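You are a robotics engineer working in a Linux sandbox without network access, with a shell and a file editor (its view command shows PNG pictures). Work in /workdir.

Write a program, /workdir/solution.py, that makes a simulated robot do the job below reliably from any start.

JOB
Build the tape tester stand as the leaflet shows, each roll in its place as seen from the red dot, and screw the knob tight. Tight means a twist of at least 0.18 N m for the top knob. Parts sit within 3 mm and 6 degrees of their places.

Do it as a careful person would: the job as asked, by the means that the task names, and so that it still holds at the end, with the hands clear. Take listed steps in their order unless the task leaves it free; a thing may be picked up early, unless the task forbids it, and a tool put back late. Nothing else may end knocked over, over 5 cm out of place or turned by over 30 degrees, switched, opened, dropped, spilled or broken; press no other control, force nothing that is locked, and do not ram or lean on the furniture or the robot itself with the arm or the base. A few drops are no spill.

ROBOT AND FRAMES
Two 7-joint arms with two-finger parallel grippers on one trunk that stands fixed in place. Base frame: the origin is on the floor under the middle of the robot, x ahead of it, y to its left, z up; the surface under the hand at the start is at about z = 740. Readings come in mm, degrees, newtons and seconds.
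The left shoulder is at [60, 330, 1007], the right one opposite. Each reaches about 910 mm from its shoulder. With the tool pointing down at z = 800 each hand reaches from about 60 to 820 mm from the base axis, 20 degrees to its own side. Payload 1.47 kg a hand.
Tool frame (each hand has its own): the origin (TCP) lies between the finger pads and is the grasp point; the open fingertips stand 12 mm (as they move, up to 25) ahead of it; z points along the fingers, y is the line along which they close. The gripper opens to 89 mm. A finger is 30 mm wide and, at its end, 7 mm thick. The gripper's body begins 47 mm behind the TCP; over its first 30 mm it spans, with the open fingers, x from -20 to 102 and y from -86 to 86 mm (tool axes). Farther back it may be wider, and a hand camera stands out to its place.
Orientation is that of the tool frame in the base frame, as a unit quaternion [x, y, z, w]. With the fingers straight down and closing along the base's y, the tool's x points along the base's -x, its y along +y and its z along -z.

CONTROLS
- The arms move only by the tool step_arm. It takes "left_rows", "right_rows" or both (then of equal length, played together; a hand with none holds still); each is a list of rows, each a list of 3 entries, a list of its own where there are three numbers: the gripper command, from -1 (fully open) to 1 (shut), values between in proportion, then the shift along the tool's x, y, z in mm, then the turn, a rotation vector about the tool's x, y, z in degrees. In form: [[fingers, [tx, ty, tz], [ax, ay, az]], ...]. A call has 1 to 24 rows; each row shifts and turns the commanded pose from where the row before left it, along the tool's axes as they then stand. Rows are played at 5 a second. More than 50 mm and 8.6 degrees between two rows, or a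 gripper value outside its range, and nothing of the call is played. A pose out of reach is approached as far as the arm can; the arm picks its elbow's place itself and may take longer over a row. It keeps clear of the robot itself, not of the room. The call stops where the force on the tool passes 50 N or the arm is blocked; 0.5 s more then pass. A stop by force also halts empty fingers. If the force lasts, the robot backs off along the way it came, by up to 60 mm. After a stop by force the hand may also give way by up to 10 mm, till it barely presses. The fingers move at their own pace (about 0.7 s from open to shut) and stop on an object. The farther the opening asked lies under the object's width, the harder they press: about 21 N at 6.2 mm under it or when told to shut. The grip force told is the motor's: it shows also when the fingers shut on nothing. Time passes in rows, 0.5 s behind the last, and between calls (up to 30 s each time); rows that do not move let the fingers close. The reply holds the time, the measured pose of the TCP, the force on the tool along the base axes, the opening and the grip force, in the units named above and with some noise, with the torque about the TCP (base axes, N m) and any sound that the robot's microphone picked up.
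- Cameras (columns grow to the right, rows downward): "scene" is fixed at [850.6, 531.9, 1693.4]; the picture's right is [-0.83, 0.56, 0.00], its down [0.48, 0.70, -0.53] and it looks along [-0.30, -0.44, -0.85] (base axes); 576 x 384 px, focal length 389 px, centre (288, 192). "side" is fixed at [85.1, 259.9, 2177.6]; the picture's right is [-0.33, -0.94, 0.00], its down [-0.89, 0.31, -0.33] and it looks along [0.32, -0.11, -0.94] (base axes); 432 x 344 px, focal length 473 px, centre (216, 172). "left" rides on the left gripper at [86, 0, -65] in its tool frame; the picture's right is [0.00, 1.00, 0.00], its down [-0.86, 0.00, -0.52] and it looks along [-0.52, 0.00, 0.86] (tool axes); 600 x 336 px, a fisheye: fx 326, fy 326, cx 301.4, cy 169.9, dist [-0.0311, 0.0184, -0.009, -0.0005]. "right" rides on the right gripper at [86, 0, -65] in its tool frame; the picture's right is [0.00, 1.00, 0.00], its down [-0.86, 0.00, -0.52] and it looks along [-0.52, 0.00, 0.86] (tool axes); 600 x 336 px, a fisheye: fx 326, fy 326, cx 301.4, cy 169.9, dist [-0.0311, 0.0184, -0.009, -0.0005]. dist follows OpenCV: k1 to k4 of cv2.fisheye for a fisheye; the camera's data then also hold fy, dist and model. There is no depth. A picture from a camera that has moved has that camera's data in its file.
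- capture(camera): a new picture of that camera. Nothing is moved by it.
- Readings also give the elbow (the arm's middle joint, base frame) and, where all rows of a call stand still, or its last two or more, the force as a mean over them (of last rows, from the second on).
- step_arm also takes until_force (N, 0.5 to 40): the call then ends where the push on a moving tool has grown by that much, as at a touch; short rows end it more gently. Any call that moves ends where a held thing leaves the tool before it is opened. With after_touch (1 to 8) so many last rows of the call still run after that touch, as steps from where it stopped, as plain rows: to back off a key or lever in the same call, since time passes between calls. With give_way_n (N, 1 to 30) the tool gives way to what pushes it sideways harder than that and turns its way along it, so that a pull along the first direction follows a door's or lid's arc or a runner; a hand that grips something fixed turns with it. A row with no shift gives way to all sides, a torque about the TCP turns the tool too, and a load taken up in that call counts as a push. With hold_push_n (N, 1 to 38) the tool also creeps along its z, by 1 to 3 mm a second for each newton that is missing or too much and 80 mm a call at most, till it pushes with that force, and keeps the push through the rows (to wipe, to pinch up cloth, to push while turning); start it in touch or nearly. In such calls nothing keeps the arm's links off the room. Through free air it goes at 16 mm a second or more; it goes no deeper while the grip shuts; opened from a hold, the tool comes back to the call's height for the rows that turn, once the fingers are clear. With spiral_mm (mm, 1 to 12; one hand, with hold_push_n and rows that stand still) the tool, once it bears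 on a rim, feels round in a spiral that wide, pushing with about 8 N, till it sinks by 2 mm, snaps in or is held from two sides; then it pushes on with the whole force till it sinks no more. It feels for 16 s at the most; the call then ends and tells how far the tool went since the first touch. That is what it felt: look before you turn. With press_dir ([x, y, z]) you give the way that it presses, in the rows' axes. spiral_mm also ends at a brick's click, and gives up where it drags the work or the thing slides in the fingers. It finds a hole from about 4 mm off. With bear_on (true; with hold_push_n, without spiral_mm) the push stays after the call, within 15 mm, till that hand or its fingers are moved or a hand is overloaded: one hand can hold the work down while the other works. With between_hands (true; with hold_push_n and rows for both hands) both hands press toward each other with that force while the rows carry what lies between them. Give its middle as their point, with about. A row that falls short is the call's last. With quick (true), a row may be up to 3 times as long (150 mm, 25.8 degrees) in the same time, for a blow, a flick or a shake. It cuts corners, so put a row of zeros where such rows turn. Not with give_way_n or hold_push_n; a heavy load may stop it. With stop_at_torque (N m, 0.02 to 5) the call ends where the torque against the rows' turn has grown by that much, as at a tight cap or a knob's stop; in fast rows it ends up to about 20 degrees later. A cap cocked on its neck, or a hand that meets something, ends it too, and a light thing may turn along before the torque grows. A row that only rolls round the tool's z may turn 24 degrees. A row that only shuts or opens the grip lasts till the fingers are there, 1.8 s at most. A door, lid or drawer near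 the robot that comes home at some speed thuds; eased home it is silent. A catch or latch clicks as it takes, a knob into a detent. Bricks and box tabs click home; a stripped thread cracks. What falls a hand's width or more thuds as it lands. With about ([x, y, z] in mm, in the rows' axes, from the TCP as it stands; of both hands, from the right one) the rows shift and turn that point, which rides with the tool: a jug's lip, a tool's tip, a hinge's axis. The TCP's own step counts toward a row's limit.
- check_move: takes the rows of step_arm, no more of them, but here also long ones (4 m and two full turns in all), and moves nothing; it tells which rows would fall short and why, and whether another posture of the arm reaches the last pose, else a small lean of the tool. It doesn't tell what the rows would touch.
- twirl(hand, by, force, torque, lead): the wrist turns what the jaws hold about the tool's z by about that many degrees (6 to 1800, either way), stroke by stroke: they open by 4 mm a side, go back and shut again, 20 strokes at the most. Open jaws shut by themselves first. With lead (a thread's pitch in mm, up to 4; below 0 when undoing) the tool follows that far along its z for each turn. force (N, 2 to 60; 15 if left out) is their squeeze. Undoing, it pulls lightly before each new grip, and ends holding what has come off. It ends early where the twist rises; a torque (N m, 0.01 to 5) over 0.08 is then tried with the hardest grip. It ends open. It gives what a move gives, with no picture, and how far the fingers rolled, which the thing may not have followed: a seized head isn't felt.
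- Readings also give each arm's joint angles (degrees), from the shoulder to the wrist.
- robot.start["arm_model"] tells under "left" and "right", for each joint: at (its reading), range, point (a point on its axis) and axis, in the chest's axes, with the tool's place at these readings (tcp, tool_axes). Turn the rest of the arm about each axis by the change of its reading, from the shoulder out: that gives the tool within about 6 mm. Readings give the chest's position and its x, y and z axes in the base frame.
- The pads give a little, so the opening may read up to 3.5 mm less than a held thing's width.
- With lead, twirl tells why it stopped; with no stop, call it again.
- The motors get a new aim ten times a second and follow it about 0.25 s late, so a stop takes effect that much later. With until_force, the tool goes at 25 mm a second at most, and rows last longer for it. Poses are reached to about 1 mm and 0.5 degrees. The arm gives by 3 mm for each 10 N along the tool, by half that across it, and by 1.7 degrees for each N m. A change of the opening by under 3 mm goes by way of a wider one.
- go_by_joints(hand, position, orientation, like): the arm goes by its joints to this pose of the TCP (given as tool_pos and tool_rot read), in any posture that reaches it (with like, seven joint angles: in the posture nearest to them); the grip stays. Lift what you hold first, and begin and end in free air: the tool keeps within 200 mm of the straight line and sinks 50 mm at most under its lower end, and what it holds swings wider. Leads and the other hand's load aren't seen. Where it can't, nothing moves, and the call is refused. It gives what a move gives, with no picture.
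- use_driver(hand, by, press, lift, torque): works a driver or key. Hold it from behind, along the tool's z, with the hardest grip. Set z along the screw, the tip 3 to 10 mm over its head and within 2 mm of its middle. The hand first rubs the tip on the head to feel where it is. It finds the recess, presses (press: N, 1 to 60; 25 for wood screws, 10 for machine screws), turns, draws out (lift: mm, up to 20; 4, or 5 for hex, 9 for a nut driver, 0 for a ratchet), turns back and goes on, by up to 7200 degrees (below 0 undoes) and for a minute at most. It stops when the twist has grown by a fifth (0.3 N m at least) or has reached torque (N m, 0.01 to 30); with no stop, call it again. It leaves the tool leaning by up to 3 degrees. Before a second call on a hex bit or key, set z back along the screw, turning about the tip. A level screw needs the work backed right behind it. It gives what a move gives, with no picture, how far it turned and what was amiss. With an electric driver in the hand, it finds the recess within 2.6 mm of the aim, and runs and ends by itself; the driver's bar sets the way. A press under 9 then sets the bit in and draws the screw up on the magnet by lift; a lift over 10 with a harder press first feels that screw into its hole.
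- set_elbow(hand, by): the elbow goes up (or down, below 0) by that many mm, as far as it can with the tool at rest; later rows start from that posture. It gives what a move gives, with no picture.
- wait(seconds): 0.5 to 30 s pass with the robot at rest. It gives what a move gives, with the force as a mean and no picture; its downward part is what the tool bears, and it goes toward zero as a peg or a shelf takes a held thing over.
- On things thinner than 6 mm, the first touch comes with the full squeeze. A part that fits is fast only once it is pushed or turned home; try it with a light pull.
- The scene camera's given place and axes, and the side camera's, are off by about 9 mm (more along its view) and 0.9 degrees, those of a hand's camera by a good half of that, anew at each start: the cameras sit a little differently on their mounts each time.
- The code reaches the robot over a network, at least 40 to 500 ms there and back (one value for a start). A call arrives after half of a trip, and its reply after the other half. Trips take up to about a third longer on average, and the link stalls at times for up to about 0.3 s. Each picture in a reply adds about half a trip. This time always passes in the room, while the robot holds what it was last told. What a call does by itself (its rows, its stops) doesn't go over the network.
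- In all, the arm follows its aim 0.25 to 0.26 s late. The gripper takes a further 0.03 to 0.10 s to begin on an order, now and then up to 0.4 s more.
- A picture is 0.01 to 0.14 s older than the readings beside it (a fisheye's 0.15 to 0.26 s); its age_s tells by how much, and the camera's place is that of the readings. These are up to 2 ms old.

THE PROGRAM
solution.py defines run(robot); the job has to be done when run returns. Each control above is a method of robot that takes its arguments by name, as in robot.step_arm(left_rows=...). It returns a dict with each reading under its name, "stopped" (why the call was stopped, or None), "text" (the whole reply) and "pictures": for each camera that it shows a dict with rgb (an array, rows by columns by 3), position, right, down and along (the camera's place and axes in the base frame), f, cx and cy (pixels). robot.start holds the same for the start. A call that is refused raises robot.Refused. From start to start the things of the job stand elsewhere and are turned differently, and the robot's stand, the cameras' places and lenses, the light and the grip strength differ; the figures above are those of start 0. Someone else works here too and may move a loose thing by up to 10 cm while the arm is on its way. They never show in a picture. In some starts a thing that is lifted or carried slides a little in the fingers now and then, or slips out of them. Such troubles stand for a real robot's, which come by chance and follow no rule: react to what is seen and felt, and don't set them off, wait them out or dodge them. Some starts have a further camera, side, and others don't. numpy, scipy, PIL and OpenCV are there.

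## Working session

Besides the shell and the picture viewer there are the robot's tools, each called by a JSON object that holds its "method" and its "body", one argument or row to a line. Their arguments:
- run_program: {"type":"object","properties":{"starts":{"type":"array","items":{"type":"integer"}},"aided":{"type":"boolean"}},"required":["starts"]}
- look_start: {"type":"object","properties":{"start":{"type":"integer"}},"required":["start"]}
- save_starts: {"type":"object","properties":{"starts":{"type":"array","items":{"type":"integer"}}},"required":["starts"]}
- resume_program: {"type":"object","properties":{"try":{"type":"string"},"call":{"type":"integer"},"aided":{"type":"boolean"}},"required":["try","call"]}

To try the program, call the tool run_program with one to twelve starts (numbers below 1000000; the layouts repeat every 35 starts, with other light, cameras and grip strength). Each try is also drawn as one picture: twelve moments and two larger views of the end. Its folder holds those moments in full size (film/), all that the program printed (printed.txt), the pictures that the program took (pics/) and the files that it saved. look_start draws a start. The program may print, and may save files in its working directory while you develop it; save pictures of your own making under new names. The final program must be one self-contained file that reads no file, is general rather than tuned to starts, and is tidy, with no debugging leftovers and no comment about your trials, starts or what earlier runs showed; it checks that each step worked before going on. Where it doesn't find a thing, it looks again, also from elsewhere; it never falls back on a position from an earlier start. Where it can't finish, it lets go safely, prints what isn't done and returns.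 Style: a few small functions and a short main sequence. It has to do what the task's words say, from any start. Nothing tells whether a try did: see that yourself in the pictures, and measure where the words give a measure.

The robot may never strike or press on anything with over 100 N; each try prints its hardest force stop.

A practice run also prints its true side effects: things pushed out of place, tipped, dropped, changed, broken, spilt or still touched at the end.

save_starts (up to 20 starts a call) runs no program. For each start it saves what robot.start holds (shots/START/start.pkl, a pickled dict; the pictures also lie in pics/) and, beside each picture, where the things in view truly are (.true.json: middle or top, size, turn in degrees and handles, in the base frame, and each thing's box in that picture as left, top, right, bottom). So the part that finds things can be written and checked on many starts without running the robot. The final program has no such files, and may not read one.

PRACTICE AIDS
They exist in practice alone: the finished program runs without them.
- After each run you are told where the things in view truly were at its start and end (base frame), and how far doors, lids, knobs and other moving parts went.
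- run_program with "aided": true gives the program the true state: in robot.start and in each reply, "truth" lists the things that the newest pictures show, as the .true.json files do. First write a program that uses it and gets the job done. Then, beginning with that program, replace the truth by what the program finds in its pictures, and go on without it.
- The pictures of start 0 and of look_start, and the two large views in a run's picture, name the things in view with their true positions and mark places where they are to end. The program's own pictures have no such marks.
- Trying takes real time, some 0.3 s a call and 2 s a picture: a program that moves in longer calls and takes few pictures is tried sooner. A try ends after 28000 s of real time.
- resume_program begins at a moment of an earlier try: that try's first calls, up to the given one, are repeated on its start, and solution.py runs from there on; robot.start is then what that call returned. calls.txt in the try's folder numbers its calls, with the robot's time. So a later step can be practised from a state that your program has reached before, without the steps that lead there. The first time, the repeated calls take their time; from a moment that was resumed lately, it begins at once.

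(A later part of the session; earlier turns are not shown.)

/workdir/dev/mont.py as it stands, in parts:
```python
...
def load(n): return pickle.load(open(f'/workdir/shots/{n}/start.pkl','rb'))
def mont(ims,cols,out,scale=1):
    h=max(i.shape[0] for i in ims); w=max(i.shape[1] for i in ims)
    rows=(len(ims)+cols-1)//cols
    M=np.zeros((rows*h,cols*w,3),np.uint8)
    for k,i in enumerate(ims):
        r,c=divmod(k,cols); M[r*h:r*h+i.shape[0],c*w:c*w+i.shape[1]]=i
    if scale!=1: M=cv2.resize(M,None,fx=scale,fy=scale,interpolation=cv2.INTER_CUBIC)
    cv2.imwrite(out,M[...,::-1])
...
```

```bash
cd /workdir; ls; cat src/10_head.py; cat dev/geo.py
```

```text
dev
pics
runs
shots
solution.py
src
start0
view
"""Build the tape tester stand: pegs, rolls, shelf, pegs, rolls, knob.

Lengths are in mm and angles in degrees, in the base frame. A hand's pose is
[x, y, z, yaw, lean]: the TCP, the direction of the hand's camera side, and how
far the fingers point toward that side. The fingers always close level.
"""
from dataclasses import dataclass, field

import cv2
import numpy as np
from scipy.ndimage import gaussian_filter1d, map_coordinates
from scipy.optimize import least_squares, linear_sum_assignment
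from scipy.spatial.transform import Rotation

TABLE = 740.0
UP = np.array([0.0, 0.0, 1.0])
SIGN = {"left": 1, "right": -1}


class Trouble(Exception):
    """A step did not work out."""


# ---------------------------------------------------------------- geometry

def wrap(angle):
    return (angle + 180.0) % 360.0 - 180.0


def heading(angle):
    a = np.radians(angle)
    return np.stack([np.cos(a), np.sin(a), np.zeros_like(a)], -1)


def bearing(v):
    return np.degrees(np.arctan2(v[..., 1], v[..., 0]))


def norm(v):
    return np.linalg.norm(v, axis=-1)


def unit(v):
    return v / (norm(v)[..., None] + 1e-9)


def dot(a, b):
    return (a * b).sum(-1)


def circle(centre, radius, count):
    return centre + radius * heading(np.arange(count) * 360.0 / count)


def tool_axes(pose):
    """The tool's x, y and z as the columns of a matrix, for one pose or many."""
    side, lean = heading(pose[..., 3]), np.radians(pose[..., 4:5])
    x = side * np.cos(lean) + UP * np.sin(lean)
    z = side * np.sin(lean) - UP * np.cos(lean)
    return np.stack([x, np.cross(z, x), z], -1)


def shoulder(side):
    return np.array([60.0, 330.0 * SIGN[side], 1007.0])


def posture(side, pose):
    """Joint angles with the elbow straight up, and whether they are comfortable."""
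    upper, fore = 297.7, 351.2
    axes = tool_axes(pose)
    x, z = axes[..., 0], axes[..., 2]
    flange = pose[..., :3] - 247.0 * z - shoulder(side)
    forearm = unit(flange * [1, 1, 0])
    for _ in range(8):
        offset = unit(forearm - dot(forearm, z)[..., None] * z)
        wrist = flange - 76.0 * offset
        span, out = norm(wrist), norm(wrist[..., :2])
        rise = np.arctan2(wrist[..., 2], out)
        bend = [np.arccos(np.clip((a * a + span ** 2 - b * b) / (2 * a * span), -1, 1))
                for a, b in ((upper, fore), (fore, upper))]
        pitch = rise - bend[1] - np.radians(12.75)
        level = unit(wrist * [1, 1, 0])
        forearm = level * np.cos(pitch)[..., None] + UP * np.sin(pitch)[..., None]
    across = np.cross(UP, level)
    j2 = 79.84 - np.degrees(rise + bend[0])
    j5 = np.degrees(np.arctan2(-dot(z, across), dot(z, np.cross(across, forearm))))
    j6 = np.degrees(np.arccos(np.clip(dot(forearm, z), -1, 1)))
    j7 = np.degrees(np.arctan2(dot(np.cross(x, offset), z), dot(x, offset)))
    s = SIGN[side]
    joints = np.stack([-s * bearing(wrist), j2, 0 * j2, 90 - j2 - np.degrees(pitch), s * j5, j6, s * j7], -1)
    elbow_y = upper * np.cos(rise + bend[0]) * level[..., 1]
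    off_wall = (side == "left") | (elbow_y > np.minimum(-55, wrist[..., 1]))
    return joints, off_wall & (span < 640) & (out > 190) & (abs(j5) < 80) & (j6 > 22) & (abs(j7) < 166)
import numpy as np, cv2, pickle
from scipy.spatial.transform import Rotation as Rot
from scipy.optimize import least_squares
from scipy.ndimage import map_coordinates, gaussian_filter
np.set_printoptions(suppress=True,precision=2,linewidth=200)
class Cam:
    def __init__(s,pic,m=np.zeros(6)):
        s.pic=pic;A=np.array([pic['right'],pic['down'],pic['along']])
        s.pos=pic['position']+m[:3]@A; s.A=Rot.from_rotvec(m[3:6],degrees=True).as_matrix().T@A
        s.f=pic['f']*(1+(m[6] if len(m)>6 else 0)/100);s.c=np.array([pic['cx'],pic['cy']])+(m[7:9] if len(m)>7 else 0);s.k=pic.get('dist')
    def px(s,P):
        q=(np.asarray(P,float)-s.pos)@s.A.T
        if s.k is None: return q[...,:2]/q[...,2:]*s.f+s.c
        r=np.hypot(q[...,0],q[...,1])+1e-9;t=np.arctan2(r,q[...,2]);t2=t*t;k=s.k
        td=t*(1+t2*(k[0]+t2*(k[1]+t2*(k[2]+t2*k[3]))))
        return q[...,:2]*(td/r*s.f)[...,None]+s.c
    def ray(s,uv):
        x=(np.asarray(uv,float)-s.c)/s.f
        if s.k is None: d=np.concatenate([x,np.ones_like(x[...,:1])],-1)
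        else:
            td=np.linalg.norm(x,axis=-1)+1e-9;t=td.copy();k=s.k
            for _ in range(8):
                t2=t*t;t=td/(1+t2*(k[0]+t2*(k[1]+t2*(k[2]+t2*k[3]))))
            d=np.concatenate([x*(np.sin(t)/td)[...,None],np.cos(t)[...,None]],-1)
        return d@s.A
    def at(s,uv,z):
        d=s.ray(uv);return s.pos+d*((z-s.pos[2])/d[...,2])[...,None]
def circ(c,r,n):
    a=np.arange(n)*2*np.pi/n
    return np.asarray(c,float)+r*np.stack([np.cos(a),np.sin(a),0*a],1)
def search(img,uv,nrm,rad):
    t=np.arange(-rad,rad+.01,.25)
    P=uv[:,None]+nrm[:,None]*t[None,:,None]
    v=map_coordinates(img,[P[...,1],P[...,0]],order=1,mode='nearest')
    g=np.gradient(gaussian_filter(v,(0,3),mode='nearest'),axis=1)*4
    i=g.argmax(1);ok=(i>0)&(i<len(t)-1);i=np.clip(i,1,len(t)-2);k=np.arange(len(i))
    a,b,c=g[k,i-1],g[k,i],g[k,i+1]
    off=t[i]+.25*.5*(a-c)/np.minimum(a-2*b+c,-1e-9)
    ok&=(uv[:,0]>3)&(uv[:,0]<img.shape[1]-4)&(uv[:,1]>3)&(uv[:,1]<img.shape[0]-4)
    return uv+nrm*off[:,None],b*ok
def nrms(uv,sign=1):
    t=np.roll(uv,-1,0)-np.roll(uv,1,0);n=np.stack([t[:,1],-t[:,0]],1);n/=np.linalg.norm(n,axis=1)[:,None]
    if ((uv-uv.mean(0))*n).sum()<0:n=-n
    return n*sign
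```

```bash
cd /workdir; cat dev/collect1.py; cat dev/mont.py; cat dev/ba2.py; cat dev/lib0.py
```

```text
import pickle
def run(robot):
    OUT=[]
    def goto(side,pose):
        pose=np.array(pose,float);J,ok=posture(side,pose)
        r=robot.go_by_joints(hand=side,position=pose[:3].tolist(),orientation=Rotation.from_matrix(tool_axes(pose)).as_quat().tolist(),like=J.tolist())
        print(side,pose.round(),ok,(np.array(r[side+'_joint angles'])-J).round(),r['time_s'],r['stopped']);return r
    def shot(side,tag):
        r=robot.wait(seconds=0.5);c=robot.capture(camera=side)
        OUT.append(dict(tag=tag,side=side,pic=c['pictures'][side],r={k:v for k,v in r.items() if k not in('pictures','text')},truth=c['truth']))
    goto('right',[500,-250,1110,0,10]);goto('left',[500,280,1110,0,10]);shot('right','survey');shot('left','survey')
    goto('right',[730,-250,1100,0,25]);goto('left',[730,280,1100,0,25]);shot('right','survey');shot('left','survey')
    PARK={'left':[350,600,1100,0,0],'right':[380,-330,1150,0,0]}
    goto('right',PARK['right'])
    F=np.array([t['centre'] for t in OUT[-1]['truth'] if 'foot' in t['name']][0])*[1,1,0]
    for side in SIGN:
        az=bearing(F-shoulder(side))
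        for psi,lean,z,back in ((-70,0,960,0),(0,20,940,10),(70,0,960,0),(160,-15,940,-40),(160,-10,870,110)):
            goto(side,[*(F+back*heading(az+psi)*(1 if back>100 else -1))[:2],z,az+psi,lean]) if z>900 else None
            if z<900:
                p=(F+back*heading(az+psi))[:2];goto(side,[*p,960,az+psi,lean]);goto(side,[*p,z,az+psi,lean])
            shot(side,'cal')
        goto(side,[*p,1000,az+psi,lean]);goto(side,PARK[side])
    pickle.dump(OUT,open('shots.pkl','wb'))
import pickle,cv2,numpy as np,sys
def load(n): return pickle.load(open(f'/workdir/shots/{n}/start.pkl','rb'))
def mont(ims,cols,out,scale=1):
    h=max(i.shape[0] for i in ims); w=max(i.shape[1] for i in ims)
    rows=(len(ims)+cols-1)//cols
    M=np.zeros((rows*h,cols*w,3),np.uint8)
    for k,i in enumerate(ims):
        r,c=divmod(k,cols); M[r*h:r*h+i.shape[0],c*w:c*w+i.shape[1]]=i
    if scale!=1: M=cv2.resize(M,None,fx=scale,fy=scale,interpolation=cv2.INTER_CUBIC)
    cv2.imwrite(out,M[...,::-1])
import json,glob
def truth(n):
    out={}
    for f in glob.glob(f'/workdir/shots/{n}/pics/*.true.json'):
        for t in json.load(open(f))['things']:
            out[(t['name'],tuple(t['centre']))]=t
    return list(out.values())
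import sys; sys.path.insert(0,'dev')
from geo import *
from mont import mont
S=pickle.load(open('runs/005_start0/shots.pkl','rb'))
views=[(s['pic'],'f') for s in S[:7]]+[(s['pic'],'s') for s in S[8:11]]
S7=pickle.load(open('runs/007_start0/shots.pkl','rb'))
views+=[(S7[2]['pic'],'f'),(S7[4]['pic'],'f'),(S7[7]['pic'],'f'),(S7[30]['pic'],'s'),(S7[0]['pic'],'s'),(S7[1]['pic'],'s')]
names='mx my mz rx ry rz df cx cy fx fy fz fyaw fR frho fr drho dr sx sy sz syaw sR srho sr bz br'.split()
x0=np.array([0,0,0,0,0,0,0,0,0, 523,44,764,-88,78,47,14,62,6, 699,175,752,-90,67.5,42,14,791,15.])
def model(x,k):
    if k=='f':
        c=x[9:12];y=np.radians(x[12]);out=[(circ(c,x[13],120),'rim')]
        for j in range(4):
            a=y+np.pi/4+j*np.pi/2;out.append((circ(c+x[14]*np.array([np.cos(a),np.sin(a),0]),x[15],30),'hole'))
        a=y-np.pi/2;out.append((circ(c+x[16]*np.array([np.cos(a),np.sin(a),0]),x[17],16),'dot'))
    else:
        c=x[18:21];y=np.radians(x[21]);out=[(circ(c,x[22],120),'rim')]
        for j in range(4):
            a=y+np.pi/4+j*np.pi/2;out.append((circ(c+x[23]*np.array([np.cos(a),np.sin(a),0]),x[24],30),'hole'))
    return out
def chan(pic,kind):
    im=pic['rgb'].astype(float)
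    return {'rim':-(im[...,0]-im[...,2]),'hole':im[...,0],'dot':im[...,1]-im[...,0]}[kind]
x=x0.copy();x[:6]=[1.2,-.5,-1,.35,.3,0];x[13:18]=[78,51,13.5,64,7];x[20]=754;x[23]=43.5
free=np.array([n not in ('df','cx','cy','bz','br','fz') for n in names]) if len(sys.argv)<2 else np.array([n not in ('bz','br','fz') for n in names])
for rad in (6,6,4,3,2,2,2):
    obs=[]
    for pic,k in views:
        cam=Cam(pic,x[:9]);o=[]
        for P,kind in model(x,k):
            uv=cam.px(P);n=nrms(uv);q,w=search(chan(pic,kind),uv,n,rad);o.append((q,n,w>3))
        obs.append([np.concatenate(a) for a in zip(*o)])
    def res(y):
        xx=x.copy();xx[free]=y;r=[]
        for (pic,k),(q,n,w) in zip(views,obs):
            uv=Cam(pic,xx[:9]).px(np.concatenate([P for P,_ in model(xx,k)]));r.append(((uv-q)*n).sum(1)[w])
        return np.concatenate(r)
    sol=least_squares(res,x[free],loss='cauchy',f_scale=rad/6);x[free]=sol.x
    print(rad,np.median(abs(sol.fun)),len(sol.fun))
print({n:round(float(v),2) for n,v in zip(names,x)})
sd=np.sqrt(np.diag(np.linalg.inv(sol.jac.T@sol.jac)))*.3;print(dict(zip(np.array(names)[free].tolist(),sd.round(2).tolist())))
# per view residual offset
for (pic,k),(q,n,w) in zip(views,obs):
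    P=np.concatenate([P for P,_ in model(x,k)]);cam=Cam(pic,x[:9])
    s=least_squares(lambda d:((cam.px(P+d)-q)*n).sum(1)[w],np.zeros(3),loss='cauchy',f_scale=.3);print(k,s.x,np.median(abs(s.fun)))
np.save('dev/x007.npy',x)
import numpy as np, pickle
from scipy.spatial.transform import Rotation as Rot
np.set_printoptions(suppress=True,precision=2,linewidth=200)
def att(yaw=0,lean=0):
    return Rot.from_euler('ZYX',[yaw,-lean,180],degrees=True)
class Arm:
    def __init__(s,robot,side):
        s.robot=robot;s.side=side;s.g=-1;s.sg=1 if side=='left' else -1;s.take(robot.start)
    def take(s,r):
        s.r=r;s.p=np.array(r[s.side+'_tool_pos']);s.R=Rot.from_quat(r[s.side+'_tool_rot'])
        y,l,_=s.R.as_euler('ZYX',degrees=True)
        az=np.degrees(np.arctan2(s.p[1]-330*s.sg,s.p[0]-60))
        g=az+s.sg*r[s.side+'_joint angles'][6]
        s.yaw=y+360*round((g-y)/360);s.lean=-l
        s.F=np.array(r[s.side+'_force']);s.w=r[s.side+'_width']
        return r
    def step(s,rows,**kw): return s.take(s.robot.step_arm(**{s.side+'_rows':rows},**kw))
    def go(s,p,yaw=None,lean=None,v=45,hold=0,**kw):
        yaw=s.yaw if yaw is None else yaw; lean=s.lean if lean is None else lean
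        p=np.array(p,float);d=p-s.p
        n=int(max(1,np.ceil(np.linalg.norm(d)/v),np.ceil(np.hypot(yaw-s.yaw,lean-s.lean)/8)))
        rows=[];Rc=s.R
        for i in range(1,n+1):
            Rn=att(s.yaw+(yaw-s.yaw)*i/n,s.lean+(lean-s.lean)*i/n)
            rows.append([s.g,Rc.inv().apply(d/n).tolist(),(Rc.inv()*Rn).as_rotvec(degrees=True).tolist()]);Rc=Rn
        rows+=[[s.g,[0,0,0],[0,0,0]]]*hold
        for i in range(0,len(rows),24):
            r=s.step(rows[i:i+24],**kw)
            if r['stopped']: break
        print(s.side,'go',p,round(yaw,1),round(lean,1),'err',s.p-p,(s.R.inv()*att(yaw,lean)).as_rotvec(degrees=True),r['stopped'],r['time_s'],'F',s.F,'w',s.w,r[s.side+'_joint angles'])
        return r
    def grip(s,w):
        s.g=1-2*w/89
        r=s.step([[s.g,[0,0,0],[0,0,0]]]);print(s.side,'grip',w,s.w,r[s.side+'_grasp_force'],s.F,r['time_s']);return r
OUT=[]
def shot(a,tag='',cam=None):
    r=a.take(a.robot.wait(seconds=0.5))
    c=a.robot.capture(camera=cam or a.side)
    OUT.append(dict(tag=tag,pic=c['pictures'][cam or a.side],r={k:v for k,v in r.items() if k not in('pictures','text')},side=a.side))
    pickle.dump(OUT,open('shots.pkl','wb'))
    return OUT[-1]['pic']
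def gj(a,p,yaw,lean):
    az=np.degrees(np.arctan2(p[1]-330*a.sg,p[0]-60))
    like=[-a.sg*az,0,0,110,0,70,a.sg*(yaw-az)]
    r=a.take(a.robot.go_by_joints(hand=a.side,position=list(map(float,p)),orientation=att(yaw,lean).as_quat().tolist(),like=like))
def tcp(pt,yaw,lean,ahead):
    return np.array(pt,float)-att(yaw,lean).apply([0,0,ahead])
def dz(a,d,n=1,**kw):
    p=a.p;r=a.step([[a.g,a.R.inv().apply([0,0,d/n]).tolist(),[0,0,0]]]*n,**kw)
    print('  dz',d,kw,'moved',a.p-p,'at',a.p,'F',a.F,r['stopped'],'w',a.w,[l for l in r['text'].split('\n') if not l.startswith(('left_','right_','chest','time','left j','right j'))])
    return r
def pick(a,xy,ztip,yaw,lean,w,ahead,tag):
    a.go([*a.p[:2],950]);g=tcp([*xy,ztip],yaw,lean,ahead)
    a.go([*g[:2],950],yaw,lean);a.go(g+[0,0,70]);shot(a,tag+' hover');a.grip(w+22);a.go(g+[0,0,20],yaw,lean);a.go(g,yaw,lean,until_force=5);a.grip(0)
    off=a.R.inv().apply(np.array([*xy,ztip])-a.p);off[1]=0;print('off',off)
    dz(a,60,2);shot(a,tag+' held');a.go([*a.p[:2],960]);return off
def bring(a,off,pt,yaw,lean,up,tag):
    g=np.array(pt)-att(yaw,lean).apply(off)
    a.go([*g[:2],960],yaw,lean);a.go(g+[0,0,up+20],yaw,lean);shot(a,tag+' over');a.go(g+[0,0,up],yaw,lean);print('  goal',g)
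```

```bash
cd /workdir; cat > dev/v1.py <<'E'
import sys; sys.path.insert(0,'dev')
from geo import *
from mont import mont
for n in (1,2,6,12):
    S=pickle.load(open(f'runs/008_start{n}/shots.pkl','rb'))
    mont([s['pic']['rgb'] for s in S[:4]],2,f'view/s{n}.png',1.4)
    mont([s['pic']['rgb'] for s in S[4:]],3,f'view/c{n}.png',1)
E
python dev/v1.py
```

```text
(no output)
```

View /workdir/view/s1.png

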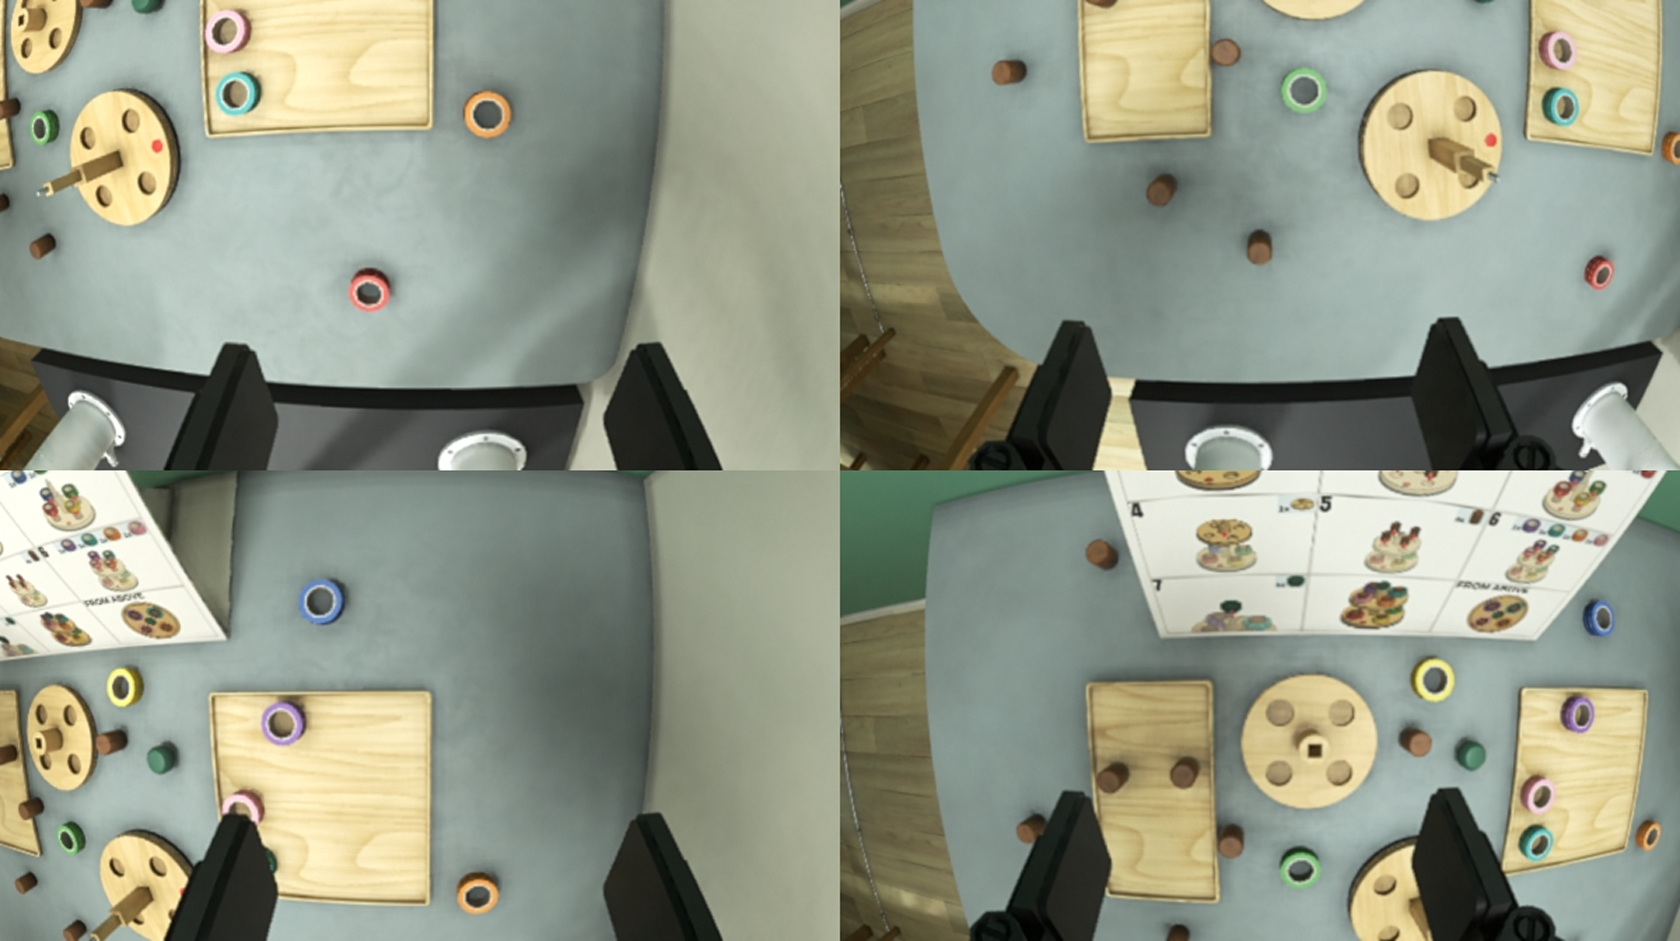

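View /workdir/view/c1.png

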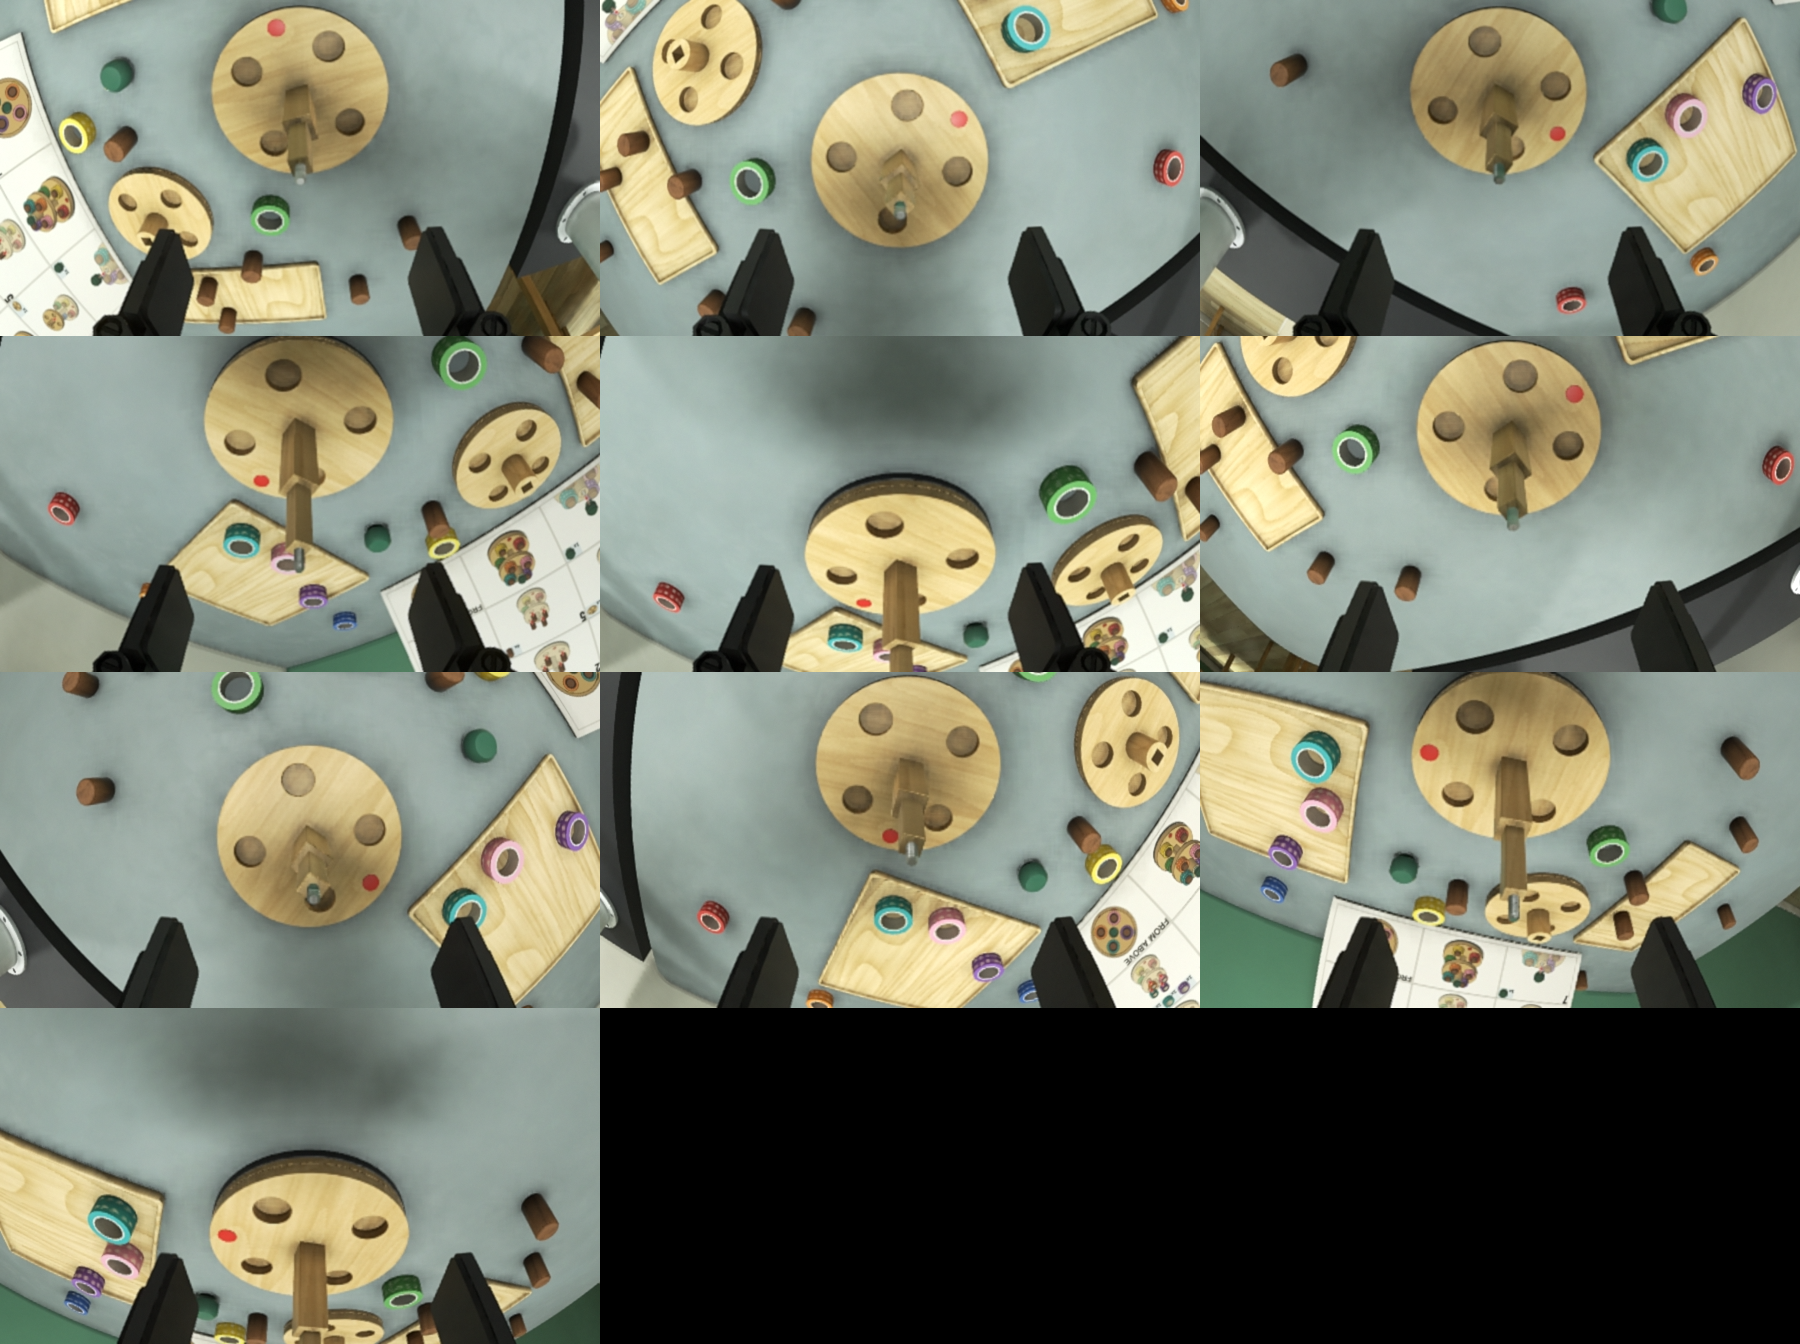

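```bash
cd /workdir; cat > dev/v1.py <<'E'
import sys; sys.path.insert(0,'dev')
from geo import *
from mont import mont
ims=[]
for n in (2,6,12):
    S=pickle.load(open(f'runs/008_start{n}/shots.pkl','rb'))
    ims.append([s['pic']['rgb'] for s in S[:4]])
mont([ims[j][i] for i in range(4) for j in range(3)],3,f'view/s.png',1)
E
python dev/v1.py; cat runs/008_start1/printed.txt | head -30
```

```text
right [ 500. -250. 1110.    0.   10.] True [-3.  0.  2. -0.  1.  0. -0.] 3.8 None
left [ 500.  280. 1110.    0.   10.] True [ 1. -0. -1.  0. -0.  0.  0.] 7.7 None
right [ 730. -250. 1100.    0.   25.] True [-1. -0.  1.  0. -1. -0.  0.] 12.6 None
left [ 730.  280. 1100.    0.   25.] True [ 2.  0. -2. -1.  1.  1. -0.] 14.1 None
right [ 380. -330. 1150.    0.    0.] True [ 0.  0. -0. -0. -0. -0.  0.] 19.3 None
left [504. 101. 960. -97.   0.] True [-3. -0.  3.  0. -1. -0.  1.] 21.6 None
left [495. 106. 940. -27.  20.] True [-4. -0.  4.  0.  1. -0. -1.] 25.1 None
left [504. 101. 960.  43.   0.] True [-5. -0.  5.  0. -1. -0.  0.] 28.6 None
left [477. 130. 940. 133. -15.] True [-5.  0.  4. -0.  1.  0. -1.] 32.4 None
left [429. 182. 960. 133. -10.] True [ 1. -0. -1.  0. -0. -0.  0.] 34.7 None
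left [429. 182. 870. 133. -10.] True [ 0.  0.  0.  0.  0. -0. -0.] 35.9 None
left [ 429.  182. 1000.  133.  -10.] True [-1. -0.  1.  0.  1. -0. -0.] 38.5 None
left [ 350.  600. 1100.    0.    0.] True [ 1.  0. -1. -0. -0.  0.  0.] 43.1 None
right [504. 101. 960. -26.   0.] True [-1.  0.  1. -0. -1.  0.  0.] 46.0 None
right [497.  94. 940.  44.  20.] True [-2. -0.  2.  0. -1. -0.  0.] 50.3 None
right [504. 101. 960. 114.   0.] True [-1. -0.  2.  0. -1. -0.  0.] 53.8 None
right [468.  85. 940. 204. -15.] True [-3.  0.  3.  0. -1.  0.  1.] 57.6 None
right [404.  56. 960. 204. -10.] True [-5. -0.  5.  0. -0. -0.  0.] 59.9 None
right [404.  56. 870. 204. -10.] True [-1.  0.  1.  0. -0. -0. -0.] 61.0 None
right [ 404.   56. 1000.  204.  -10.] True [-2. -0.  2. -0. -0.  0.  0.] 63.7 None
right [ 380. -330. 1150.    0.    0.] True [ 0. -0. -0.  0.  0. -0.  0.] 67.5 None
```

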